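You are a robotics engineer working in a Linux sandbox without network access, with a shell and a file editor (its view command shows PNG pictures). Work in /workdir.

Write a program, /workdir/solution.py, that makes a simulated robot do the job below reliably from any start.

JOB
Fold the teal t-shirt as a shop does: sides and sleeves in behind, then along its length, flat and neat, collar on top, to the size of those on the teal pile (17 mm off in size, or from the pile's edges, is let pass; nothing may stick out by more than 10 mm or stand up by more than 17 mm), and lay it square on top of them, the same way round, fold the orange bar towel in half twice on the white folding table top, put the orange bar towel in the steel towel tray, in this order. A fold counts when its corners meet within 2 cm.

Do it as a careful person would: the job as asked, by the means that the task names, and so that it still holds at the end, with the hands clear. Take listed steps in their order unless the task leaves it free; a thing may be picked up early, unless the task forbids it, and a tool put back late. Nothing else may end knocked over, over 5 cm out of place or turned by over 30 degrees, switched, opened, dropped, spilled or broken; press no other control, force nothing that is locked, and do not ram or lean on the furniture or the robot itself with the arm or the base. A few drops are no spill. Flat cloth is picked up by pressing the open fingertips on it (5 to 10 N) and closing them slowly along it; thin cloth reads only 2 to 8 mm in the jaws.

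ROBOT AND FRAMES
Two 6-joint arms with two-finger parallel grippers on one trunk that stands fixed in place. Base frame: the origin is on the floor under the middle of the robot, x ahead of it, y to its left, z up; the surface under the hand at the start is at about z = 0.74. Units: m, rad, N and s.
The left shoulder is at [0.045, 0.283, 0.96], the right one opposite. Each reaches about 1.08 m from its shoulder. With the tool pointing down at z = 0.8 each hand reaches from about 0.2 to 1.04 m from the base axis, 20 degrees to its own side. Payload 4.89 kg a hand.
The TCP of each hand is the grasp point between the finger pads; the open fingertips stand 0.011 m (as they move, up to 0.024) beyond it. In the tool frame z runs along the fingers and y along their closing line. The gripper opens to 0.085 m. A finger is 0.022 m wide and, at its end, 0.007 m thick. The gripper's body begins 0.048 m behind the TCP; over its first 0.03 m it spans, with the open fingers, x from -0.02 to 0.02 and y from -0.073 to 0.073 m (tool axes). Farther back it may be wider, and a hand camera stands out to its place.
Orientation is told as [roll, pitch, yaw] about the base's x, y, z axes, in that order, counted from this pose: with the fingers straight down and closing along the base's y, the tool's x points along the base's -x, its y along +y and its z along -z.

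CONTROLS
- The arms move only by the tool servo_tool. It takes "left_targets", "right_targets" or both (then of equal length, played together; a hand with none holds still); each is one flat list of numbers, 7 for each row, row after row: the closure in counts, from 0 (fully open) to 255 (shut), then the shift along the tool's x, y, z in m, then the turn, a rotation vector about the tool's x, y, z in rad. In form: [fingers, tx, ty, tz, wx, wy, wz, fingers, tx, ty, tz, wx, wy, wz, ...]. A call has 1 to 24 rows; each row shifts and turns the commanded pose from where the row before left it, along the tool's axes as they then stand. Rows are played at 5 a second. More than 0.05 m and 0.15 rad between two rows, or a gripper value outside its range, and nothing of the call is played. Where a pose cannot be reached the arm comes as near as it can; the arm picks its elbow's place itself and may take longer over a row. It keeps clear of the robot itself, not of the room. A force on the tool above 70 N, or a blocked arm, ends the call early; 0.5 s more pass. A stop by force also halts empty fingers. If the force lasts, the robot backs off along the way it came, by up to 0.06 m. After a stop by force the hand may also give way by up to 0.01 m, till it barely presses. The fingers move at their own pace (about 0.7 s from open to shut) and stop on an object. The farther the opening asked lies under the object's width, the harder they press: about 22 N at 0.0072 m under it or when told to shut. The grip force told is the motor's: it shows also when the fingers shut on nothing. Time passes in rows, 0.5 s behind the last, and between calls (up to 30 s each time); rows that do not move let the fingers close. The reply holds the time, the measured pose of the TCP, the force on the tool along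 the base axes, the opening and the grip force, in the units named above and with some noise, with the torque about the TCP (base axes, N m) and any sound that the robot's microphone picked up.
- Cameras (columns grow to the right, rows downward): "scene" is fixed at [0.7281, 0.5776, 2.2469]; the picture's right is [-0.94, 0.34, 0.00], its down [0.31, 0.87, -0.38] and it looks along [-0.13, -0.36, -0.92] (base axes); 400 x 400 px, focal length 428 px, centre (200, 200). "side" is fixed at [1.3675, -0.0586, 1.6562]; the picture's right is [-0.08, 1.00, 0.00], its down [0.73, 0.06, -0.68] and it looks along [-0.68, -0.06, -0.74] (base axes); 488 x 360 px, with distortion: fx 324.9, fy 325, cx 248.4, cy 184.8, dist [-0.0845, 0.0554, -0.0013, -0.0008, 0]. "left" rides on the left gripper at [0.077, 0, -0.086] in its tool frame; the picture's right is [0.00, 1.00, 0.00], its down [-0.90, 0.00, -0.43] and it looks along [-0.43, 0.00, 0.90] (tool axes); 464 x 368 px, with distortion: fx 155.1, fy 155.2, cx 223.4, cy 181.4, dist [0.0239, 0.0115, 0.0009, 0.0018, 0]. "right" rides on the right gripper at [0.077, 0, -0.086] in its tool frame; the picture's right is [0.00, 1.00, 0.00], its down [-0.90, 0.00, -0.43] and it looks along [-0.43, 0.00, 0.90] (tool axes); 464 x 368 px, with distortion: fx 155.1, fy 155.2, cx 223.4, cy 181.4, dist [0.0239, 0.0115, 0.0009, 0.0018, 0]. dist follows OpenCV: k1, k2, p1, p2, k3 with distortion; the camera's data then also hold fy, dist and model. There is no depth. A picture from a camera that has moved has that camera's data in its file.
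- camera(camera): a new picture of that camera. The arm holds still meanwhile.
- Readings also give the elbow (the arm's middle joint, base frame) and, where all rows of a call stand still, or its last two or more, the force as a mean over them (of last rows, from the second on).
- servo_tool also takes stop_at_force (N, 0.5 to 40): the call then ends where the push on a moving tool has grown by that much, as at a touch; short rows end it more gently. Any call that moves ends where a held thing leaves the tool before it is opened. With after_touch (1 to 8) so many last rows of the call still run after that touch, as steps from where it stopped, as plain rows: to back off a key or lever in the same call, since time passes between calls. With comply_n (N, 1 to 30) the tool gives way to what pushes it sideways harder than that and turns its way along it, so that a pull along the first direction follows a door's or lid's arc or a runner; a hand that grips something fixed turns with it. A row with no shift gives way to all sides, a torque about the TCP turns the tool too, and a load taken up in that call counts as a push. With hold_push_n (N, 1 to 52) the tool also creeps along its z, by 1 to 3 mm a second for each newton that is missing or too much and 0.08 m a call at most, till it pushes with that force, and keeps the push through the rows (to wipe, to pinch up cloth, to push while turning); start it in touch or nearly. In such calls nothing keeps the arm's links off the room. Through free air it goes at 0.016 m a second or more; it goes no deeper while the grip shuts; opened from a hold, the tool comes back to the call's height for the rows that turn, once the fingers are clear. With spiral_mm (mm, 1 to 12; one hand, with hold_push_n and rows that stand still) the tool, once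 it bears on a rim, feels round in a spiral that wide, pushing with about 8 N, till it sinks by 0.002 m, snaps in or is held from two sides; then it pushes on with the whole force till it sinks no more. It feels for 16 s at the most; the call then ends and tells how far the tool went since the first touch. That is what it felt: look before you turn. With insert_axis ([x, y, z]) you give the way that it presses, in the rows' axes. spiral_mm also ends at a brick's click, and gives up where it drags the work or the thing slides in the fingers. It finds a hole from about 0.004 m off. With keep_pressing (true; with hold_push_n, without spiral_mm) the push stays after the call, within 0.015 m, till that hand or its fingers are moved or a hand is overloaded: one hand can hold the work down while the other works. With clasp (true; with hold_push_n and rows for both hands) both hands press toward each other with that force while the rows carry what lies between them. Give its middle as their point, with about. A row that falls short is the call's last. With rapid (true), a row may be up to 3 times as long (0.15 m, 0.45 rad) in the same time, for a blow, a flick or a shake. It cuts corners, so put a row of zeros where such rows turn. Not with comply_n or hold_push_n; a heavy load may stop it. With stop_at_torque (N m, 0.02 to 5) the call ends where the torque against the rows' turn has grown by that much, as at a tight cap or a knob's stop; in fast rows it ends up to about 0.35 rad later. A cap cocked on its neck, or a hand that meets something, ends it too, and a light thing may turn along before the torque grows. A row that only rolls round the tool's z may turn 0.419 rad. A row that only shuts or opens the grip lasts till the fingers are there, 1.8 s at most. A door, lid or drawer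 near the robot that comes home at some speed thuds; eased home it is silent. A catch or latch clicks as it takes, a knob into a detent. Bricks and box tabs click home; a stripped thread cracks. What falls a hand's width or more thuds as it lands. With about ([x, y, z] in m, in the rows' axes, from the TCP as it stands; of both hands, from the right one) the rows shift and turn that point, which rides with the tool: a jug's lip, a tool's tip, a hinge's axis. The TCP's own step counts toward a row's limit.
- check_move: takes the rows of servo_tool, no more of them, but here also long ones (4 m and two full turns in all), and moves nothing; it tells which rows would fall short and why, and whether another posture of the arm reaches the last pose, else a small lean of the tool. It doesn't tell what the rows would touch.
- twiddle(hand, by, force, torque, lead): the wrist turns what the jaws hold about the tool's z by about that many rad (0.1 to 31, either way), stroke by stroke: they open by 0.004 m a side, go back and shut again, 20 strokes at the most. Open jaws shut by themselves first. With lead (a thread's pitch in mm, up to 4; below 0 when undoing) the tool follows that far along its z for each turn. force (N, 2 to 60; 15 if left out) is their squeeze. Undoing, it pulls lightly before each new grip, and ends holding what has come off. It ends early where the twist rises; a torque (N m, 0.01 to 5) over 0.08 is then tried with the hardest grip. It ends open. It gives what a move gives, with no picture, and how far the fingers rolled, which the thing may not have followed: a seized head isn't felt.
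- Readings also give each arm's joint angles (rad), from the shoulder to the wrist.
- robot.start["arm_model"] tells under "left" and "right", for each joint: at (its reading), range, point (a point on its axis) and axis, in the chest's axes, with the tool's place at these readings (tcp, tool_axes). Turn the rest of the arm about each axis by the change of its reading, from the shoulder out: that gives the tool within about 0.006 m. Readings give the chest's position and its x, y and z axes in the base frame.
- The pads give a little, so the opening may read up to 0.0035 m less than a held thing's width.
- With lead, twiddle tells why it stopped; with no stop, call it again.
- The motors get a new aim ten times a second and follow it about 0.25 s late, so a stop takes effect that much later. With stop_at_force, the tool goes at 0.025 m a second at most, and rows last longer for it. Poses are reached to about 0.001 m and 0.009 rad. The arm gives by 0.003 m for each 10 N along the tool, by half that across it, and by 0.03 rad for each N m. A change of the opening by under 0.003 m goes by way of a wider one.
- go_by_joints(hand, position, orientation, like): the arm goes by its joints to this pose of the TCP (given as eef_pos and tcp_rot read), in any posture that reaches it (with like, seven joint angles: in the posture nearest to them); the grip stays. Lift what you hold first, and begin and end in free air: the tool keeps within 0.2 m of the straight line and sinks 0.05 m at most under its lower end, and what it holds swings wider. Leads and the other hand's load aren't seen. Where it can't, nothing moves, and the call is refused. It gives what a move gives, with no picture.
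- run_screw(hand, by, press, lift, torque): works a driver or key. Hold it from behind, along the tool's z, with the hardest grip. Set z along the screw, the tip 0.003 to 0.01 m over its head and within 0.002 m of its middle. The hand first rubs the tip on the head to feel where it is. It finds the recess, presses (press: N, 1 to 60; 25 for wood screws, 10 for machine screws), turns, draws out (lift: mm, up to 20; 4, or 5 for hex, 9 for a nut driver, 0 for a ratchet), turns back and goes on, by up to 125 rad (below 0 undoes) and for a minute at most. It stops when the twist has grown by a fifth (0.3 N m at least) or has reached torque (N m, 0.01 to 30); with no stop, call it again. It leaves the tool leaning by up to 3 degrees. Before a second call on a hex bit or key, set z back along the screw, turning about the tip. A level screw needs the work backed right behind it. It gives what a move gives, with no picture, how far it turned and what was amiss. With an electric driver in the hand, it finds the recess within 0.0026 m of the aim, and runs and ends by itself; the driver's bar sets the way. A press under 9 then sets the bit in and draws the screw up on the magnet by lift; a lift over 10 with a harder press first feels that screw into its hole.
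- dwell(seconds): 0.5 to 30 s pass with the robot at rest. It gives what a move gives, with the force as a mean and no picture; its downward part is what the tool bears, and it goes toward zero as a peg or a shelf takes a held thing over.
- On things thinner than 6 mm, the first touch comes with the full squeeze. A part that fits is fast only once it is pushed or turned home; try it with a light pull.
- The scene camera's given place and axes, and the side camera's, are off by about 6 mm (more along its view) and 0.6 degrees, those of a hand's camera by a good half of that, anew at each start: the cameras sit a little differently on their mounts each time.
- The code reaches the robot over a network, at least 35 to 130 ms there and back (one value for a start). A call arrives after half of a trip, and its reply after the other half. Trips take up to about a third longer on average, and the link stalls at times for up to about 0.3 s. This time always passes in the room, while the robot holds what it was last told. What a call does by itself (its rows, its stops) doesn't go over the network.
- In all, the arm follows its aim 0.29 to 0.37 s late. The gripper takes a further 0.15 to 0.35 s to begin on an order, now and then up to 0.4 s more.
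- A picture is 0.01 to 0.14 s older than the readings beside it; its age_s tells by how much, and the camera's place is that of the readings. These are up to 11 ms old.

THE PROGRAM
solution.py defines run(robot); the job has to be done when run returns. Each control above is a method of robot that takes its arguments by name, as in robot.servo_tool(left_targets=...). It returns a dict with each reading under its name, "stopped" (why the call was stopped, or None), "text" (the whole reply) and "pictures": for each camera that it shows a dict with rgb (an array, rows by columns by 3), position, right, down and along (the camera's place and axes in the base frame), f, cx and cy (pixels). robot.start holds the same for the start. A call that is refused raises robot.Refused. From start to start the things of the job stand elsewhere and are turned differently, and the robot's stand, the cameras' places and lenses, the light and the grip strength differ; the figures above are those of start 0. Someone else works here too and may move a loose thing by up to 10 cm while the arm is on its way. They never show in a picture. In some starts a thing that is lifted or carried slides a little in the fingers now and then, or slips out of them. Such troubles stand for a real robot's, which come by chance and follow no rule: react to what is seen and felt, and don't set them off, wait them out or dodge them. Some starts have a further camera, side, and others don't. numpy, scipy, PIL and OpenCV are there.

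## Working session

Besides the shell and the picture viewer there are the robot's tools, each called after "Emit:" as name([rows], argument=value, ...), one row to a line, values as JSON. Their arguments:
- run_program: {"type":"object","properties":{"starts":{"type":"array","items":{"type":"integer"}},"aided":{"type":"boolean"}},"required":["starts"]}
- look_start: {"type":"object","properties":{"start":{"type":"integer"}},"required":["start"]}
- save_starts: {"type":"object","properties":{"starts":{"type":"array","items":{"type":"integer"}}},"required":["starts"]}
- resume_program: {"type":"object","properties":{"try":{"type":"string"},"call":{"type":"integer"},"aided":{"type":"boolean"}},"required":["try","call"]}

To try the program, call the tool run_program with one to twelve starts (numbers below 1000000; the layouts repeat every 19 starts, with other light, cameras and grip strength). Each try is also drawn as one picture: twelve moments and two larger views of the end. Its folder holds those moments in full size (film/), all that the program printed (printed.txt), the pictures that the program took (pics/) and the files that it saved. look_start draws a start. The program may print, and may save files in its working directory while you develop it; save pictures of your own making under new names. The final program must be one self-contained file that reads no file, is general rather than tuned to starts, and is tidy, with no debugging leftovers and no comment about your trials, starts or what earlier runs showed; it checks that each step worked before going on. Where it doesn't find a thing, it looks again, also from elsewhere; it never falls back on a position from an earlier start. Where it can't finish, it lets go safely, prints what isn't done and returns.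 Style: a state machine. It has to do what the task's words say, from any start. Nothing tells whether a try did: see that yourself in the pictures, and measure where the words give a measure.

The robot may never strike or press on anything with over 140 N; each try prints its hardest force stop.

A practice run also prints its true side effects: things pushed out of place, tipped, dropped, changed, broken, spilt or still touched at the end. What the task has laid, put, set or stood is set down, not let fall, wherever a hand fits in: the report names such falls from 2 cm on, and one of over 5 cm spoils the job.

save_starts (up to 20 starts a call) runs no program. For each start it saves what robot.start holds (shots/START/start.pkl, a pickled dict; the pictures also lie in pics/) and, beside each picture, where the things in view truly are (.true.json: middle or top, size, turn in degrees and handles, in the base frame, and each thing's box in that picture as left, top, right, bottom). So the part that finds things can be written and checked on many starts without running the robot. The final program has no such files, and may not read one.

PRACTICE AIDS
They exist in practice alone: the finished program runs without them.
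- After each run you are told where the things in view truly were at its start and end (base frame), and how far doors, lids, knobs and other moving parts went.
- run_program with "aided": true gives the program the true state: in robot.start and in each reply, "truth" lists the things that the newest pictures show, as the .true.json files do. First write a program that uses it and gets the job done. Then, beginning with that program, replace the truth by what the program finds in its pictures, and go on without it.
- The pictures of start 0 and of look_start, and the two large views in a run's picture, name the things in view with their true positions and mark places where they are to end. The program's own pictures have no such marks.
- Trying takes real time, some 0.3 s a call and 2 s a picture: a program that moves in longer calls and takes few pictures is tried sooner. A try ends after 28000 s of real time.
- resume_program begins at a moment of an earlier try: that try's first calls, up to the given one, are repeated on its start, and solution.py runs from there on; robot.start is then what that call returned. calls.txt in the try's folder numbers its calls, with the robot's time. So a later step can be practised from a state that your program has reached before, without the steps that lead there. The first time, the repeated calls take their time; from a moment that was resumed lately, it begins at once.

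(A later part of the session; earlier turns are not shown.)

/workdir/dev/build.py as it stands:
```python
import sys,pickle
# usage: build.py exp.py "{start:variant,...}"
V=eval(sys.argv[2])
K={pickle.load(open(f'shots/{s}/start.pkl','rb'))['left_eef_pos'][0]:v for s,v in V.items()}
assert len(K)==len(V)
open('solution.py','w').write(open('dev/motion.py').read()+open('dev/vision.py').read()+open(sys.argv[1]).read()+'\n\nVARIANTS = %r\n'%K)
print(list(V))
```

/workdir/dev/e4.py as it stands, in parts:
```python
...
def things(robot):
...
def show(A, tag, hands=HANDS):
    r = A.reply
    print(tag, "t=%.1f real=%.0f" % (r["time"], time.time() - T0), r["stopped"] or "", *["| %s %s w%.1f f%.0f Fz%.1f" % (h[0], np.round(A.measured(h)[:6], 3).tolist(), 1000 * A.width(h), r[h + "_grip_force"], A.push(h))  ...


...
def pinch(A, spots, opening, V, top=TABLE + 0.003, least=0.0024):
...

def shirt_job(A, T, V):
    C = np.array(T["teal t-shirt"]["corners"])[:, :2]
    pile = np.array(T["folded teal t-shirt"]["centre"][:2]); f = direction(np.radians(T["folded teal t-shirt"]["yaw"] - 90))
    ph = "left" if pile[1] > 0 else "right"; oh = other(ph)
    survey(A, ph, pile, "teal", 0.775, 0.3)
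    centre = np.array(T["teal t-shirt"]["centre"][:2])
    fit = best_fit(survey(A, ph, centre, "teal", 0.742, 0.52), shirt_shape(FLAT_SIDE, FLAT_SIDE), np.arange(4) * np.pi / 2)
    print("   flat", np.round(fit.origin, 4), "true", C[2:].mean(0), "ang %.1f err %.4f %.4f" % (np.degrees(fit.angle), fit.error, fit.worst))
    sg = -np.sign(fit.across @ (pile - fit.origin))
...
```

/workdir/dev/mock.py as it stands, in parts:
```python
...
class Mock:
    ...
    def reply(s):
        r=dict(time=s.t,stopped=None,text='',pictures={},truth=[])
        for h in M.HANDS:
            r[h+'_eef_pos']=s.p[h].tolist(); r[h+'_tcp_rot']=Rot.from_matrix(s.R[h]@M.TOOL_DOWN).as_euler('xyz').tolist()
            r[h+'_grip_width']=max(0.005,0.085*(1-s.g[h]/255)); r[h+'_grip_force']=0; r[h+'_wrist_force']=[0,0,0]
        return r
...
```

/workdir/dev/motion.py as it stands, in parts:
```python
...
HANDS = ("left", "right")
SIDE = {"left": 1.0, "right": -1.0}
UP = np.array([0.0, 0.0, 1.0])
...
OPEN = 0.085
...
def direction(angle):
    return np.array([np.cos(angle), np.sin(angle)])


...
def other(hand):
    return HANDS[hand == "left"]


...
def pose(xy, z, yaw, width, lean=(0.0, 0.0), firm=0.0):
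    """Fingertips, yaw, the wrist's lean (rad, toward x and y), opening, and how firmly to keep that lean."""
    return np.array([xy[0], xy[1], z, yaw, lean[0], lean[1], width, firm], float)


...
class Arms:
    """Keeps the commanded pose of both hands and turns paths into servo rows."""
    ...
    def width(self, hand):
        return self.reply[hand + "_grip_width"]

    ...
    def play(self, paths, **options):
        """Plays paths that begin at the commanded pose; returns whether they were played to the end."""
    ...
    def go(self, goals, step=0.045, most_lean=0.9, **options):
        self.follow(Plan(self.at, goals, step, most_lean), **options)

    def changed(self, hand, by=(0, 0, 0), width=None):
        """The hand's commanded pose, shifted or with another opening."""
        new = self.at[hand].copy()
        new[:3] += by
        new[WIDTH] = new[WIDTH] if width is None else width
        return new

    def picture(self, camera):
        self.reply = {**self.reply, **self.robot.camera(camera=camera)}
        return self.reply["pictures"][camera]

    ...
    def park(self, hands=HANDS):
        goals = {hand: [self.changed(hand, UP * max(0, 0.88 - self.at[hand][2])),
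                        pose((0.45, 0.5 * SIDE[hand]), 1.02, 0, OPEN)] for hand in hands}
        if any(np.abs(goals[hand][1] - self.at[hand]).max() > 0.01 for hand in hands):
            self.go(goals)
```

View /workdir/dev/o.png

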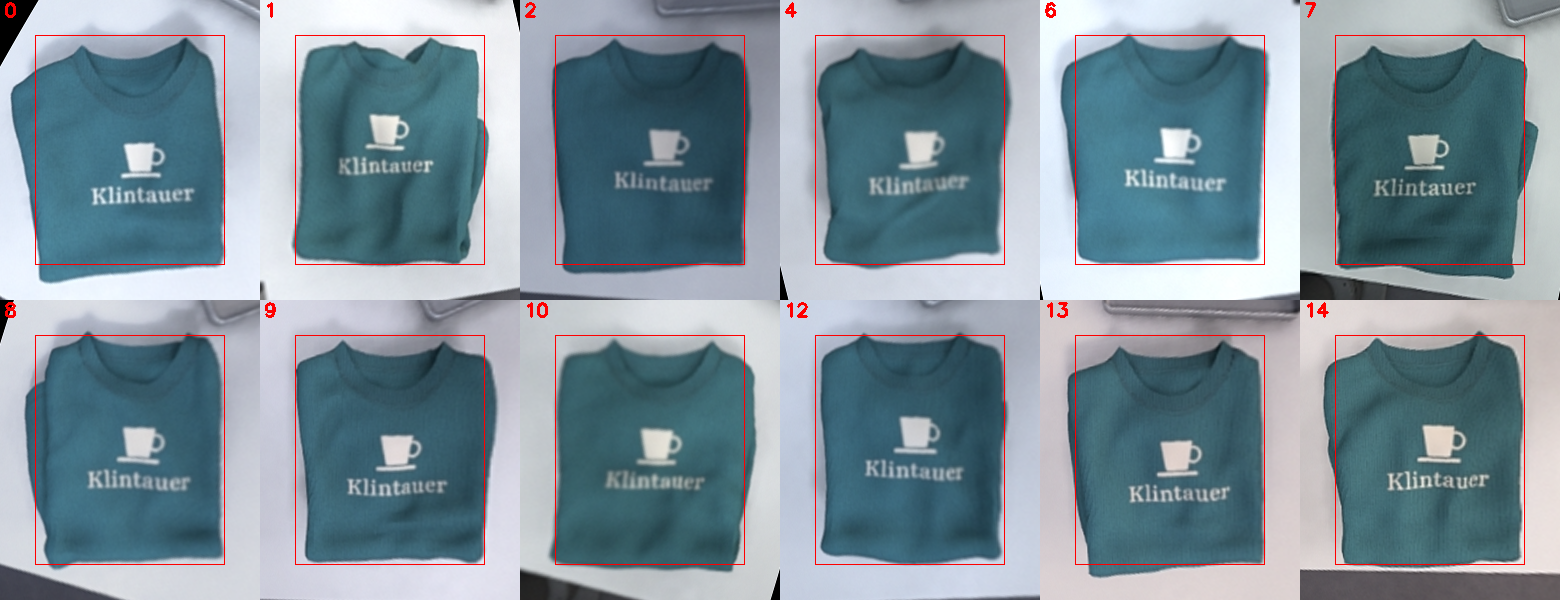

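```bash
cd /workdir && python3 - <<'E'
src=open('dev/e4.py').read()
head=src[:src.index('def shirt_job')]
new='''
def looks(A, hand, centre, z, height):
    for yaw in (-SIDE[hand] * np.pi / 2, SIDE[hand] * np.pi / 2):
        xy = centre + direction(yaw) * (0.077 - 0.13 * height)
        A.go({hand: [pose(xy, z + height - 0.11, yaw, OPEN)]})
        A.picture(hand)


def run(robot):
    import json
    A = Arms(robot)
    T = things(robot)
    for y in (0.45, 0.15):
        A.go({h: [pose((0.65, y * SIDE[h]), 1.18, -SIDE[h] * np.pi / 2, OPEN)] for h in HANDS})
        for h in HANDS:
            A.picture(h)
            for o in A.reply["truth"]:
                if not (o["name"] == "folded teal t-shirt" and o["centre"][2] < 0.76): T[o["name"]] = o
                else: T["low"] = o
    json.dump(T, open("truth.json", "w"))
    tray = np.array(T["towel tray"]["top"][:2]); ph = "left" if tray[1] > 0 else "right"; oh = other(ph)
    A.park([oh])
    looks(A, ph, np.array(T["folded teal t-shirt"]["centre"][:2]), 0.78, 0.28)
    looks(A, ph, tray, 0.76, 0.28)
    C = np.array(T["orange bar towel"]["centre"][:2])
    for i, d in enumerate([(-0.11, 0.06), (0.0, 0.07), (0.09, 0.06)]):
        q = C + np.array(d) * (1, SIDE[ph])
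        pinch(A, {oh: (q, 0)}, 0.045, dict(close=["timed14", "fast"][i % 2], push=6), least=0)
        for k in range(3):
            if A.reply[oh + "_grip_force"] > 17 and A.width(oh) < 0.006: break
            w = A.width(oh) + [0.004, 0.006, 0.008][i]
            A.play({oh: [A.at[oh], A.changed(oh, (0, 0, 0.001 * (k == 0)), w), A.changed(oh, (0, 0, 0.001 * (k == 0)), 0)]})
            show(A, "again", [oh])
        A.play({oh: [A.at[oh], A.changed(oh, 0.01 * UP), A.changed(oh, 0.02 * UP)]}); show(A, "up", [oh])
        A.play({oh: [A.at[oh], A.changed(oh, -0.01 * UP), A.changed(oh, -0.02 * UP)]})
        A.play({oh: [A.at[oh], A.changed(oh, width=0.045), A.changed(oh, 0.04 * UP, 0.045)]})
'''
open('dev/e7.py','w').write(head+new)
E
python3 dev/build.py dev/e7.py "{}"
```

```text
[]
```

Emit:
run_program(starts=[190,191,192,193,194,195,196,197,198,199,200,201], aided=true)

```text
start 190: the program ran to its end; ended at 81 s after 36 calls; force stops 0; side effects: none; picture: runs/009_start190/film.png
truly, at the start (base frame, m): teal t-shirt middle [0.689, 0.049, 0.742]; orange bar towel middle [0.773, -0.39, 0.741]; white folding table top top [0.62, 0.05, 0.74], turned 90.0 degrees; towel tray top [0.432, 0.435, 0.744], turned -90.0 degrees; folded teal t-shirt middle [0.741, 0.411, 0.771], turned 119.0 degrees; folded teal t-shirt middle [0.738, 0.423, 0.75], turned 116.0 degrees; steel towel tray middle [0.432, 0.435, 0.75], turned -90.0 degrees
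truly, at the end (base frame, m): teal t-shirt middle [0.689, 0.049, 0.742]; orange bar towel middle [0.773, -0.367, 0.742]; white folding table top top [0.62, 0.05, 0.74], turned 90.0 degrees; towel tray top [0.432, 0.435, 0.744], turned -90.0 degrees; steel towel tray middle [0.432, 0.435, 0.75], turned -90.0 degrees; folded teal t-shirt middle [0.741, 0.411, 0.771], turned 119.0 degrees; folded teal t-shirt middle [0.738, 0.423, 0.75], turned 116.0 degrees

start 191: the program ran to its end; ended at 77 s after 35 calls; force stops 0; side effects: none; picture: runs/009_start191/film.png
truly, at the start (base frame, m): teal t-shirt middle [0.661, -0.05, 0.742]; orange bar towel middle [0.619, 0.413, 0.741]; white folding table top top [0.73, -0.05, 0.74], turned -90.0 degrees; towel tray top [0.885, -0.49, 0.744], turned 56.0 degrees; folded teal t-shirt middle [0.581, -0.372, 0.771], turned -100.0 degrees; folded teal t-shirt middle [0.577, -0.384, 0.75], turned -103.0 degrees
truly, at the end (base frame, m): teal t-shirt middle [0.661, -0.05, 0.742]; orange bar towel middle [0.62, 0.398, 0.743]; white folding table top top [0.73, -0.05, 0.74], turned -90.0 degrees; towel tray top [0.885, -0.49, 0.744], turned 56.0 degrees; steel towel tray middle [0.885, -0.49, 0.75], turned 56.0 degrees; folded teal t-shirt middle [0.581, -0.372, 0.771], turned -100.0 degrees; folded teal t-shirt middle [0.577, -0.384, 0.75], turned -103.0 degrees

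start 192: the program ran to its end; ended at 72 s after 34 calls; force stops 0; side effects: none; picture: runs/009_start192/film.png
truly, at the start (base frame, m): teal t-shirt middle [0.739, -0.051, 0.742]; orange bar towel middle [0.784, -0.514, 0.741]; white folding table top top [0.67, -0.05, 0.74], turned 90.0 degrees; towel tray top [0.543, 0.374, 0.744], turned 8.0 degrees; steel towel tray middle [0.543, 0.374, 0.75], turned 8.0 degrees; folded teal t-shirt middle [0.834, 0.295, 0.771], turned 94.0 degrees; folded teal t-shirt middle [0.832, 0.301, 0.75], turned 92.0 degrees
truly, at the end (base frame, m): teal t-shirt middle [0.739, -0.051, 0.742]; orange bar towel middle [0.791, -0.498, 0.742]; white folding table top top [0.67, -0.05, 0.74], turned 90.0 degrees; towel tray top [0.543, 0.374, 0.744], turned 8.0 degrees; steel towel tray middle [0.543, 0.374, 0.75], turned 8.0 degrees; folded teal t-shirt middle [0.834, 0.295, 0.771], turned 94.0 degrees; folded teal t-shirt middle [0.832, 0.301, 0.75], turned 92.0 degrees

start 193: the program ran to its end; ended at 82 s after 35 calls; force stops 0; side effects: none; picture: runs/009_start193/film.png
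truly, at the start (base frame, m): teal t-shirt middle [0.689, 0.0, 0.742]; orange bar towel middle [0.756, -0.452, 0.741]; white folding table top top [0.62, 0.0, 0.74], turned 90.0 degrees; towel tray top [0.515, 0.42, 0.744], turned 166.0 degrees; steel towel tray middle [0.515, 0.42, 0.75], turned 166.0 degrees; folded teal t-shirt middle [0.818, 0.381, 0.771], turned 91.0 degrees
truly, at the end (base frame, m): teal t-shirt middle [0.689, 0.0, 0.742]; orange bar towel middle [0.757, -0.423, 0.743]; white folding table top top [0.62, 0.0, 0.74], turned 90.0 degrees; towel tray top [0.515, 0.42, 0.744], turned 166.0 degrees; steel towel tray middle [0.515, 0.42, 0.75], turned 166.0 degrees; folded teal t-shirt middle [0.818, 0.381, 0.771], turned 91.0 degrees; folded teal t-shirt middle [0.819, 0.389, 0.75], turned 88.0 degrees

start 194: the program ran to its end; ended at 77 s after 35 calls; force stops 0; side effects: none; picture: runs/009_start194/film.png
truly, at the start (base frame, m): teal t-shirt middle [0.639, 0.1, 0.742]; orange bar towel middle [0.689, -0.357, 0.741]; white folding table top top [0.57, 0.1, 0.74], turned 90.0 degrees; towel tray top [0.428, 0.576, 0.744], turned 92.0 degrees; folded teal t-shirt middle [0.697, 0.438, 0.771], turned 79.0 degrees; folded teal t-shirt middle [0.7, 0.449, 0.75], turned 76.0 degrees
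truly, at the end (base frame, m): teal t-shirt middle [0.639, 0.1, 0.742]; orange bar towel middle [0.693, -0.342, 0.742]; white folding table top top [0.57, 0.1, 0.74], turned 90.0 degrees; towel tray top [0.428, 0.576, 0.744], turned 92.0 degrees; steel towel tray middle [0.428, 0.576, 0.75], turned 92.0 degrees; folded teal t-shirt middle [0.697, 0.438, 0.771], turned 79.0 degrees; folded teal t-shirt middle [0.7, 0.449, 0.75], turned 76.0 degrees

start 195: the program ran to its end; ended at 72 s after 35 calls; force stops 0; side effects: none; picture: runs/009_start195/film.png
truly, at the start (base frame, m): teal t-shirt middle [0.661, -0.049, 0.742]; orange bar towel middle [0.595, 0.401, 0.741]; white folding table top top [0.73, -0.05, 0.74], turned -90.0 degrees; towel tray top [0.915, -0.502, 0.744], turned -8.0 degrees; folded teal t-shirt middle [0.57, -0.418, 0.771], turned -104.0 degrees; folded teal t-shirt middle [0.566, -0.428, 0.75], turned -106.0 degrees
truly, at the end (base frame, m): teal t-shirt middle [0.661, -0.049, 0.742]; orange bar towel middle [0.588, 0.38, 0.744]; white folding table top top [0.73, -0.05, 0.74], turned -90.0 degrees; towel tray top [0.915, -0.502, 0.744], turned -8.0 degrees; steel towel tray middle [0.915, -0.502, 0.75], turned -8.0 degrees; folded teal t-shirt middle [0.57, -0.418, 0.771], turned -104.0 degrees; folded teal t-shirt middle [0.566, -0.428, 0.75], turned -106.0 degrees

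start 196: the program ran to its end; ended at 76 s after 35 calls; force stops 0; side effects: none; picture: runs/009_start196/film.png
truly, at the start (base frame, m): teal t-shirt middle [0.689, 0.049, 0.742]; orange bar towel middle [0.76, -0.377, 0.741]; white folding table top top [0.62, 0.05, 0.74], turned 90.0 degrees; towel tray top [0.437, 0.504, 0.744], turned 108.0 degrees; folded teal t-shirt middle [0.775, 0.404, 0.771], turned 82.0 degrees; steel towel tray middle [0.437, 0.504, 0.75], turned 108.0 degrees; folded teal t-shirt middle [0.777, 0.418, 0.75], turned 80.0 degrees
truly, at the end (base frame, m): teal t-shirt middle [0.689, 0.049, 0.742]; orange bar towel middle [0.766, -0.361, 0.743]; white folding table top top [0.62, 0.05, 0.74], turned 90.0 degrees; towel tray top [0.437, 0.504, 0.744], turned 108.0 degrees; steel towel tray middle [0.437, 0.504, 0.75], turned 108.0 degrees; folded teal t-shirt middle [0.775, 0.404, 0.771], turned 82.0 degrees; folded teal t-shirt middle [0.777, 0.418, 0.75], turned 80.0 degrees

start 197: the program ran to its end; ended at 70 s after 34 calls; force stops 0; side effects: none; picture: runs/009_start197/film.png
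truly, at the start (base frame, m): teal t-shirt middle [0.661, -0.05, 0.742]; orange bar towel middle [0.634, 0.403, 0.741]; white folding table top top [0.73, -0.05, 0.74], turned -90.0 degrees; towel tray top [0.846, -0.523, 0.744], turned 116.0 degrees; folded teal t-shirt middle [0.549, -0.399, 0.771], turned -81.0 degrees; folded teal t-shirt middle [0.551, -0.402, 0.75], turned -84.0 degrees
truly, at the end (base frame, m): teal t-shirt middle [0.661, -0.05, 0.742]; orange bar towel middle [0.63, 0.384, 0.742]; white folding table top top [0.73, -0.05, 0.74], turned -90.0 degrees; towel tray top [0.846, -0.523, 0.744], turned 116.0 degrees; steel towel tray middle [0.846, -0.523, 0.75], turned 116.0 degrees; folded teal t-shirt middle [0.549, -0.399, 0.771], turned -81.0 degrees; folded teal t-shirt middle [0.551, -0.402, 0.75], turned -84.0 degrees

start 198: the program ran to its end; ended at 67 s after 34 calls; force stops 0; side effects: none; picture: runs/009_start198/film.png
truly, at the start (base frame, m): teal t-shirt middle [0.639, 0.0, 0.742]; orange bar towel middle [0.68, -0.456, 0.741]; white folding table top top [0.57, 0.0, 0.74], turned 90.0 degrees; towel tray top [0.426, 0.453, 0.744], turned -144.0 degrees; folded teal t-shirt middle [0.738, 0.384, 0.771], turned 106.0 degrees
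truly, at the end (base frame, m): teal t-shirt middle [0.639, 0.0, 0.742]; orange bar towel middle [0.673, -0.438, 0.744]; white folding table top top [0.57, 0.0, 0.74], turned 90.0 degrees; towel tray top [0.426, 0.453, 0.744], turned -144.0 degrees; steel towel tray middle [0.426, 0.453, 0.75], turned -144.0 degrees; folded teal t-shirt middle [0.738, 0.384, 0.771], turned 106.0 degrees; folded teal t-shirt middle [0.736, 0.386, 0.75], turned 103.0 degrees

start 199: the program ran to its end; ended at 69 s after 34 calls; force stops 0; side effects: none; picture: runs/009_start199/film.png
truly, at the start (base frame, m): teal t-shirt middle [0.689, 0.1, 0.742]; orange bar towel middle [0.746, -0.328, 0.741]; white folding table top top [0.62, 0.1, 0.74], turned 90.0 degrees; towel tray top [0.491, 0.531, 0.744], turned -64.0 degrees; folded teal t-shirt middle [0.779, 0.421, 0.771], turned 92.0 degrees; folded teal t-shirt middle [0.779, 0.429, 0.75], turned 90.0 degrees; steel towel tray middle [0.491, 0.531, 0.75], turned -64.0 degrees
truly, at the end (base frame, m): teal t-shirt middle [0.689, 0.1, 0.742]; orange bar towel middle [0.757, -0.312, 0.743]; white folding table top top [0.62, 0.1, 0.74], turned 90.0 degrees; towel tray top [0.491, 0.531, 0.744], turned -64.0 degrees; steel towel tray middle [0.491, 0.531, 0.75], turned -64.0 degrees; folded teal t-shirt middle [0.779, 0.421, 0.771], turned 92.0 degrees; folded teal t-shirt middle [0.779, 0.429, 0.75], turned 90.0 degrees

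start 200: the program ran to its end; ended at 77 s after 35 calls; force stops 0; side effects: none; picture: runs/009_start200/film.png
truly, at the start (base frame, m): teal t-shirt middle [0.661, -0.05, 0.742]; orange bar towel middle [0.637, 0.411, 0.741]; white folding table top top [0.73, -0.05, 0.74], turned -90.0 degrees; towel tray top [0.906, -0.454, 0.744], turned 64.0 degrees; folded teal t-shirt middle [0.565, -0.38, 0.771], turned -75.0 degrees; folded teal t-shirt middle [0.567, -0.383, 0.75], turned -77.0 degrees
truly, at the end (base frame, m): teal t-shirt middle [0.661, -0.05, 0.742]; orange bar towel middle [0.63, 0.381, 0.743]; white folding table top top [0.73, -0.05, 0.74], turned -90.0 degrees; towel tray top [0.906, -0.454, 0.744], turned 64.0 degrees; steel towel tray middle [0.906, -0.454, 0.75], turned 64.0 degrees; folded teal t-shirt middle [0.565, -0.38, 0.771], turned -75.0 degrees; folded teal t-shirt middle [0.567, -0.383, 0.75], turned -77.0 degrees

start 201: the program ran to its end; ended at 81 s after 36 calls; force stops 0; side effects: none; picture: runs/009_start201/film.png
truly, at the start (base frame, m): teal t-shirt middle [0.689, -0.051, 0.742]; orange bar towel middle [0.758, -0.492, 0.741]; white folding table top top [0.62, -0.05, 0.74], turned 90.0 degrees; towel tray top [0.499, 0.361, 0.744], turned -139.0 degrees; folded teal t-shirt middle [0.801, 0.272, 0.771], turned 87.0 degrees; folded teal t-shirt middle [0.803, 0.283, 0.75], turned 85.0 degrees; steel towel tray middle [0.499, 0.361, 0.75], turned -139.0 degrees
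truly, at the end (base frame, m): teal t-shirt middle [0.689, -0.051, 0.742]; orange bar towel middle [0.765, -0.477, 0.742]; white folding table top top [0.62, -0.05, 0.74], turned 90.0 degrees; towel tray top [0.499, 0.361, 0.744], turned -139.0 degrees; steel towel tray middle [0.499, 0.361, 0.75], turned -139.0 degrees; folded teal t-shirt middle [0.801, 0.272, 0.771], turned 87.0 degrees; folded teal t-shirt middle [0.803, 0.283, 0.75], turned 85.0 degrees
```

```bash
cd /workdir; ls; ls dev; cat dev/motion.py
```

```text
dev
log.txt
pics
runs
shots
solution.py
start0
all_sc.png
all_sd.png
build.py
e1.py
e2.py
e3.py
e4.py
e5.py
e6.py
e7.py
kin.py
lay.py
lib0.py
lib1.py
m.png
m2.png
mock.py
mont.py
motion.py
o.png
t1.py
t2.py
t3.py
t4.py
t5.py
t6.py
tmpl.py
util.py
v1.py
v2.py
v3.py
v4.py
v5.py
v6.py
v7.py
vision.py
import numpy as np
import cv2
from scipy.optimize import least_squares
from scipy.spatial import cKDTree
from scipy.spatial.transform import Rotation

HANDS = ("left", "right")
SIDE = {"left": 1.0, "right": -1.0}
UP = np.array([0.0, 0.0, 1.0])
TOOL_DOWN = np.diag([-1.0, 1.0, -1.0])
TABLE = 0.74
TIP = 0.024
OPEN = 0.085
RADII = np.array([0.055, 0.06, 0.04, 0.042, 0.042, 0.042, 0.03, 0.028, 0.012])
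CLEARANCE = np.where(np.minimum.outer(np.arange(9), np.arange(9)) >= 4, 0.036, 0.05)
YAW, LEAN, WIDTH, FIRM = 3, slice(4, 6), 6, 7


def unit(v):
    return v / np.maximum(np.linalg.norm(v, axis=-1, keepdims=True), 1e-9)


def heading(v):
    return float(np.arctan2(v[1], v[0]))


def direction(angle):
    return np.array([np.cos(angle), np.sin(angle)])


def leftward(v):
    return np.array([-v[1], v[0]])


def wrap(angle, period=2 * np.pi):
    return (angle + period / 2) % period - period / 2


def other(hand):
    return HANDS[hand == "left"]


def closing_yaw(line, near=0.0):
    """The yaw nearest to near at which the fingers close along line."""
    return near + wrap(heading(line) - np.pi / 2 - near, np.pi)


def pose(xy, z, yaw, width, lean=(0.0, 0.0), firm=0.0):
    """Fingertips, yaw, the wrist's lean (rad, toward x and y), opening, and how firmly to keep that lean."""
    return np.array([xy[0], xy[1], z, yaw, lean[0], lean[1], width, firm], float)


def tilting(lean):
    return Rotation.from_rotvec(np.cross(UP, np.insert(lean, 2, 0.0, axis=-1)))


def tool_axes(poses):
    return (tilting(poses[..., LEAN]) * Rotation.from_rotvec(poses[..., YAW, None] * UP)).as_matrix() @ TOOL_DOWN


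def posture(hand, tip, axes):
    """Capsules round an arm's links, its spare reach, and how near its wrist is to locking."""
    base = np.array([0.06, 0.42 * SIDE[hand], 0.96])
    upper, fore = 0.425, 0.392
    tx, ty, tz = axes[..., 0], axes[..., 1], axes[..., 2]
    wrist = tip - 0.266 * tz
    d = wrist - base
    swing = np.arctan2(d[:, 1], d[:, 0]) + SIDE[hand] * np.arcsin(np.minimum(0.134 / np.hypot(d[:, 0], d[:, 1]), 1))
    ahead = np.stack([np.cos(swing), np.sin(swing), 0 * swing], -1)
    inward = SIDE[hand] * np.cross(ahead, UP)
    link = unit(SIDE[hand] * np.cross(inward, tz))
    end = wrist - 0.1 * link
    out, high = ((end - base) * ahead).sum(-1), end[:, 2] - base[2]
    span = np.hypot(out, high)
    rise = np.arctan2(high, out) + np.arccos(np.clip((span ** 2 + upper ** 2 - fore ** 2) / (2 * span * upper), -1, 1))
    elbow = base + upper * (np.cos(rise)[:, None] * ahead + np.sin(rise)[:, None] * UP)
    knuckle = tip - 0.1 * tz
    links = [(base + 0.138 * inward, elbow + 0.138 * inward), (elbow + 0.02 * inward, elbow + 0.15 * inward),
             (elbow + 0.007 * inward, end - 0.127 * inward), (end - 0.147 * inward, end), (end - 0.02 * link, wrist),
             (wrist - 0.025 * tz, tip - 0.11 * tz), (knuckle - 0.04 * ty, knuckle + 0.04 * ty),
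             (tip - 0.12 * tz, tip - 0.115 * tz + 0.077 * tx), (knuckle, tip - 0.012 * tz)]
    spare = np.minimum(upper + fore - span, span - 0.22)
    return np.stack([np.stack(ends, 1) for ends in links], 1), spare, np.abs((inward * tz).sum(-1))


def gaps(one, two):
    """Distances between all capsules of two arms, row by row."""
    p, u = one[:, :, None, 0], one[:, :, None, 1] - one[:, :, None, 0]
    q, v = two[:, None, :, 0], two[:, None, :, 1] - two[:, None, :, 0]
    w = p - q
    a, b, c, d, e = (u * u).sum(-1), (u * v).sum(-1), (v * v).sum(-1), (u * w).sum(-1), (v * w).sum(-1)
    s = np.clip((b * e - c * d) / np.maximum(a * c - b * b, 1e-12), 0, 1)
    t = np.clip((b * s + e) / c, 0, 1)
    s = np.clip((b * t - d) / a, 0, 1)
    return np.linalg.norm(w + s[..., None] * u - t[..., None] * v, axis=-1) - RADII[:, None] - RADII


def shortfalls(paths, most_lean):
    """Row by row, by how many metres the arms miss their reach, their clearances and the allowed lean."""
    misses, capsules = [], []
    for hand in HANDS:
        path = paths[hand]
        arm, spare, locking = posture(hand, path[:, :3], tool_axes(path))
        lowest = (arm[:, 5:8, :, 2].min(-1) - RADII[5:8]).min(-1)
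        misses += [0.014 - spare, 0.1 * (locking - 0.92), path[:, 2] + 0.005 - lowest,
                   0.2 * (np.linalg.norm(path[:, LEAN], axis=1) - most_lean)]
        capsules.append(arm)
    misses.append(np.linalg.norm(np.maximum(CLEARANCE - gaps(*capsules), 0), axis=(1, 2)))
    return np.maximum(np.stack(misses, 1), 0)


def interpolate(start, goals, step):
    """Both hands' poses row by row through their goals; a hand with fewer goals waits."""
    paths = {hand: [start[hand]] for hand in HANDS}
    for k in range(max(map(len, goals.values()))):
        legs = {}
        for hand in HANDS:
            here = paths[hand][-1]
            legs[hand] = (here, goals[hand][k] if k < len(goals.get(hand, ())) else here)
        rows = max(max(np.linalg.norm(b[:3] - a[:3]) / step, np.linalg.norm(b[3:6] - a[3:6]) / 0.14, 1)
                   for a, b in legs.values())
        for hand, (a, b) in legs.items():
            paths[hand] += list(np.linspace(a, b, int(np.ceil(rows - 1e-6)) + 1)[1:])
    return {hand: np.array(path) for hand, path in paths.items()}


class Plan:
    """A move through goals in which the wrists lean just enough to reach and to keep clear of each other."""

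    def __init__(self, start, goals, step=0.045, most_lean=0.9):
        self.hands, self.most_lean = list(goals), most_lean
        self.paths = self.wished = interpolate(start, goals, step)
        self.cost = 0.0
        if self.shortfall() > 0:
            rows = len(self.wished["left"]) - 1
            self.shape = (rows, len(self.hands), 2)
            fit = least_squares(self.strain, np.zeros(np.prod(self.shape)), self.slopes, max_nfev=40, ftol=1e-3)
            self.paths, self.cost = self.leaned(fit.x), fit.cost
        self.feasible = self.shortfall() < 0.004

    def shortfall(self):
        return shortfalls(self.paths, self.most_lean)[1:].max()

    def leaned(self, x):
        paths = {hand: path.copy() for hand, path in self.wished.items()}
        for i, hand in enumerate(self.hands):
            paths[hand][1:, LEAN] += x.reshape(self.shape)[:, i]
        return paths

    def row_strain(self, x):
        parts = [400 * shortfalls(self.leaned(x), self.most_lean)[1:]]
        for i, hand in enumerate(self.hands):
            extra, wished = x.reshape(self.shape)[:, i], self.wished[hand][1:]
            along_jaws = (extra * direction(wished[:, YAW] + np.pi / 2).T).sum(1)
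            parts += [extra * (1 + 7 * wished[:, FIRM, None] ** 3), (60 * wished[:, FIRM] ** 3 * along_jaws)[:, None]]
        return np.hstack(parts)

    def strain(self, x):
        return np.concatenate([self.row_strain(x).ravel(), 4 * np.diff(x.reshape(self.shape), axis=0, prepend=0).ravel()])

    def slopes(self, x):
        rows, width = self.shape[0], 2 * self.shape[1]
        here = self.row_strain(x)
        slopes = np.zeros((rows, here.shape[1], rows, width))
        for k in range(width):
            nudged = x.copy()
            nudged[k::width] += 1e-5
            slopes[np.arange(rows), :, np.arange(rows), k] = (self.row_strain(nudged) - here) / 1e-5
        return np.vstack([slopes.reshape(here.size, x.size), 4 * (np.eye(x.size) - np.eye(x.size, k=-width))])

    def end(self):
        return {hand: path[-1] for hand, path in self.paths.items()}


class Trouble(Exception):
    """A step did not go as planned."""


class Arms:
    """Keeps the commanded pose of both hands and turns paths into servo rows."""

    def __init__(self, robot):
        self.robot, self.reply, self.at = robot, robot.start, {}
        for hand in HANDS:
            self.at[hand] = pose((0, 0), 0, 0, 0 if self.reply[hand + "_grip_force"] > 5 else self.width(hand))
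            self.at[hand] = self.measured(hand)

    def width(self, hand):
        return self.reply[hand + "_grip_width"]

    def push(self, hand):
        return self.reply[hand + "_wrist_force"][2]

    def measured(self, hand):
        axes = Rotation.from_euler("xyz", self.reply[hand + "_tcp_rot"]).as_matrix() @ TOOL_DOWN
        tip = np.array(self.reply[hand + "_eef_pos"]) + TIP * axes[:, 2]
        lean = -unit(axes[:2, 2]) * np.arccos(np.clip(-axes[2, 2], -1, 1))
        yaw = heading(-(tilting(lean).inv().as_matrix() @ axes)[:, 0])
        return pose(tip, tip[2], yaw, self.at[hand][WIDTH], lean)

    def play(self, paths, **options):
        """Plays paths that begin at the commanded pose; returns whether they were played to the end."""
        fine = interpolate(self.at, {hand: list(path[1:]) for hand, path in paths.items()}, 0.046)
        rows = {}
        for hand in paths:
            axes = tool_axes(fine[hand])
            back = axes[:-1].transpose(0, 2, 1)
            shifts = (back @ np.diff(fine[hand][:, :3] - TIP * axes[..., 2], axis=0)[..., None])[..., 0]
            closure = np.clip(255 * (1 - fine[hand][1:, WIDTH] / OPEN), 0, 255)
            rows[hand] = np.column_stack([closure, shifts, Rotation.from_matrix(back @ axes[1:]).as_rotvec()]).round(6)
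        count = len(fine["left"]) - 1
        for first in range(0, count, 24):
            targets = {hand + "_targets": rows[hand][first:first + 24].ravel().tolist() for hand in paths}
            self.reply = self.robot.servo_tool(**targets, **options)
            cut_short = bool(self.reply["stopped"]) or "out of reach" in self.reply["text"]
            for hand in paths:
                self.at[hand] = fine[hand][min(first + 24, count)].copy()
                if cut_short:
                    self.at[hand] = self.measured(hand)
                elif "hold_push_n" in options:
                    self.at[hand][2] = self.measured(hand)[2] - 0.0003 * max(self.push(hand), 0)
            if cut_short:
                return False
        return True

    def follow(self, plan, **options):
        if not plan.feasible:
            raise Trouble("a move is out of reach")
        if not self.play({hand: plan.paths[hand] for hand in plan.hands}, **options):
            raise Trouble(self.reply["stopped"] or "a move fell short")

    def go(self, goals, step=0.045, most_lean=0.9, **options):
        self.follow(Plan(self.at, goals, step, most_lean), **options)

    def changed(self, hand, by=(0, 0, 0), width=None):
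        """The hand's commanded pose, shifted or with another opening."""
        new = self.at[hand].copy()
        new[:3] += by
        new[WIDTH] = new[WIDTH] if width is None else width
        return new

    def picture(self, camera):
        self.reply = {**self.reply, **self.robot.camera(camera=camera)}
        return self.reply["pictures"][camera]

    def dwell(self, seconds=0.5):
        self.reply = self.robot.dwell(seconds=seconds)

    def park(self, hands=HANDS):
        goals = {hand: [self.changed(hand, UP * max(0, 0.88 - self.at[hand][2])),
                        pose((0.45, 0.5 * SIDE[hand]), 1.02, 0, OPEN)] for hand in hands}
        if any(np.abs(goals[hand][1] - self.at[hand]).max() > 0.01 for hand in hands):
            self.go(goals)
```

```bash
cd /workdir; cat dev/vision.py; cat dev/build.py
```

```text
PIXEL = 0.001
FLAT_SIDE = [(0, 0.1665), (0.261, 0.1665), (0.247, 0.202), (0.338, 0.259), (0.403, 0.148)]
FOLDED_SIDE = [(0, 0.0945), (0.425, 0.0945)]
NECK = [(0.436, 0.068), (0.448, 0.055), (0.436, 0.03), (0.432, 0)]


def turning(angle):
    return np.array([direction(angle), leftward(direction(angle))]).T


def project(picture, points):
    d = points - np.asarray(picture["position"])
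    depth = np.maximum(d @ np.asarray(picture["along"]), 1e-3)
    x, y = d @ np.asarray(picture["right"]) / depth, d @ np.asarray(picture["down"]) / depth
    k1, k2, p1, p2, k3 = picture["dist"] if picture.get("dist") is not None else np.zeros(5)
    r2 = np.minimum(x * x + y * y, 9.0)
    gain = 1 + r2 * (k1 + r2 * (k2 + r2 * k3))
    x, y = x * gain + 2 * p1 * x * y + p2 * (r2 + 2 * x * x), y * gain + p1 * (r2 + 2 * y * y) + 2 * p2 * x * y
    return picture["f"] * x + picture["cx"] - 0.5, picture.get("fy", picture["f"]) * y + picture["cy"] - 0.5


class TopView:
    """A picture redrawn on a level plane, balanced so that the table is white."""

    def __init__(self, picture, centre, half, z, pixel=PIXEL, last_row=203):
        self.corner, self.pixel = np.asarray(centre) - half, pixel
        xs, ys = (np.arange(0, 2 * h, pixel) for h in np.broadcast_to(half, 2))
        grid = np.stack(np.broadcast_arrays(xs[None] + self.corner[0], ys[:, None] + self.corner[1], z), -1)
        u, v = (np.clip(c, -9, 9999).astype(np.float32) for c in project(picture, grid))
        rows, columns = picture["rgb"].shape[:2]
        self.seen = (u > 1) & (u < columns - 2) & (v > 1) & (v < min(rows - 2, last_row))
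        rgb = cv2.remap(np.ascontiguousarray(picture["rgb"]), u, v, cv2.INTER_CUBIC).astype(np.float32)
        sample = rgb[self.seen][::7] if self.seen.any() else np.ones((1, 3))
        darkest = sample.min(1)
        self.rgb = rgb / np.maximum(np.median(sample[darkest >= np.percentile(darkest, 70)], axis=0), 1)

    def tint(self, colour):
        red, green, blue = np.moveaxis(self.rgb, -1, 0)
        more, less = (green, red) if colour == "teal" else (red, blue)
        return np.where(self.seen, (more - less) / (more + less + 0.08), 0).astype(np.float32)

    def blobs(self, colour):
        tint = cv2.GaussianBlur(self.tint(colour), (0, 0), 0.001 / self.pixel)
        strong = tint[tint > 0.17]
        if strong.size * self.pixel ** 2 < 0.002:
            return []
        mask = (tint > (0.32 if colour == "teal" else 0.4) * np.median(strong)).astype(np.uint8)
        mask = cv2.morphologyEx(mask, cv2.MORPH_OPEN, np.ones((3, 3), np.uint8))
        contours = cv2.findContours(mask, cv2.RETR_EXTERNAL, cv2.CHAIN_APPROX_NONE)[0]
        inside = cv2.erode(np.pad(self.seen[1:-1, 1:-1], 1).astype(np.uint8), np.ones((5, 5), np.uint8))
        return [Blob(self.corner + self.pixel * c[:, 0], inside[c[:, 0, 1], c[:, 0, 0]].all())
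                for c in contours if cv2.contourArea(c) * self.pixel ** 2 > 0.004]


class Blob:
    """The outline of a patch of colour, in the base frame."""

    def __init__(self, points, whole):
        moments = cv2.moments(points.astype(np.float32))
        self.points, self.whole, self.area = points, whole, moments["m00"]
        self.centre = np.array([moments["m10"], moments["m01"]]) / moments["m00"]


def shirt_shape(left, right):
    """The shirt's outline from the hem's middle, x toward the collar, given its left and right sides."""
    return np.vstack([np.array(right + NECK[:-1]) * (1, -1), (left + NECK)[::-1]])


def box_shape(length, width):
    return np.array([(1, -1), (1, 1), (-1, 1), (-1, -1)]) * (length / 2, width / 2)


class Fit:
    """The place and heading at which a shape best matches outline points."""

    def __init__(self, points, shape, angle):
        sides = list(zip(shape, np.roll(shape, -1, 0)))
        runs = [np.linspace(a, b, int(np.linalg.norm(b - a) / 0.001) + 2) for a, b in sides]
        normals = np.vstack([np.tile(-leftward(unit(b - a)), (len(run), 1)) for (a, b), run in zip(sides, runs)])
        tree = cKDTree(np.vstack(runs))
        self.angle, self.origin = angle, points.mean(0) - turning(angle) @ tree.data.mean(0)
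        for _ in range(25):
            self.local = (points - self.origin) @ turning(self.angle)
            distance, nearest = tree.query(self.local)
            normal = normals[nearest]
            miss = ((self.local - tree.data[nearest]) * normal).sum(1)
            weight = 1 / np.hypot(1, distance / 0.006)
            slopes = np.column_stack([normal, self.local[:, 0] * normal[:, 1] - self.local[:, 1] * normal[:, 0]])
            step = np.linalg.lstsq(slopes * weight[:, None], miss * weight, rcond=None)[0]
            self.origin, self.angle = self.origin + turning(self.angle) @ step[:2], self.angle + step[2]
        self.error, self.worst = distance.mean(), np.percentile(distance, 99)
        self.along, self.across = turning(self.angle).T

    def point(self, along, across):
        return self.origin + along * self.along + across * self.across

    def edge(self, axis, near, span):
        """The line through the outline where its coordinate axis is about near, over a span of the other one."""
        value, run = self.local[:, axis], self.local[:, 1 - axis]
        chosen = (np.abs(value - near) < 0.04) & (run > min(span)) & (run < max(span))
        if chosen.sum() < 10:
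            raise Trouble("an edge is not where it should be")
        return np.poly1d(np.polyfit(run[chosen], value[chosen], 1))


def best_fit(points, shape, angles):
    return min((Fit(points, shape, angle) for angle in angles), key=lambda fit: fit.error)
import sys,pickle
# usage: build.py exp.py "{start:variant,...}"
V=eval(sys.argv[2])
K={pickle.load(open(f'shots/{s}/start.pkl','rb'))['left_eef_pos'][0]:v for s,v in V.items()}
assert len(K)==len(V)
open('solution.py','w').write(open('dev/motion.py').read()+open('dev/vision.py').read()+open(sys.argv[1]).read()+'\n\nVARIANTS = %r\n'%K)
print(list(V))
```

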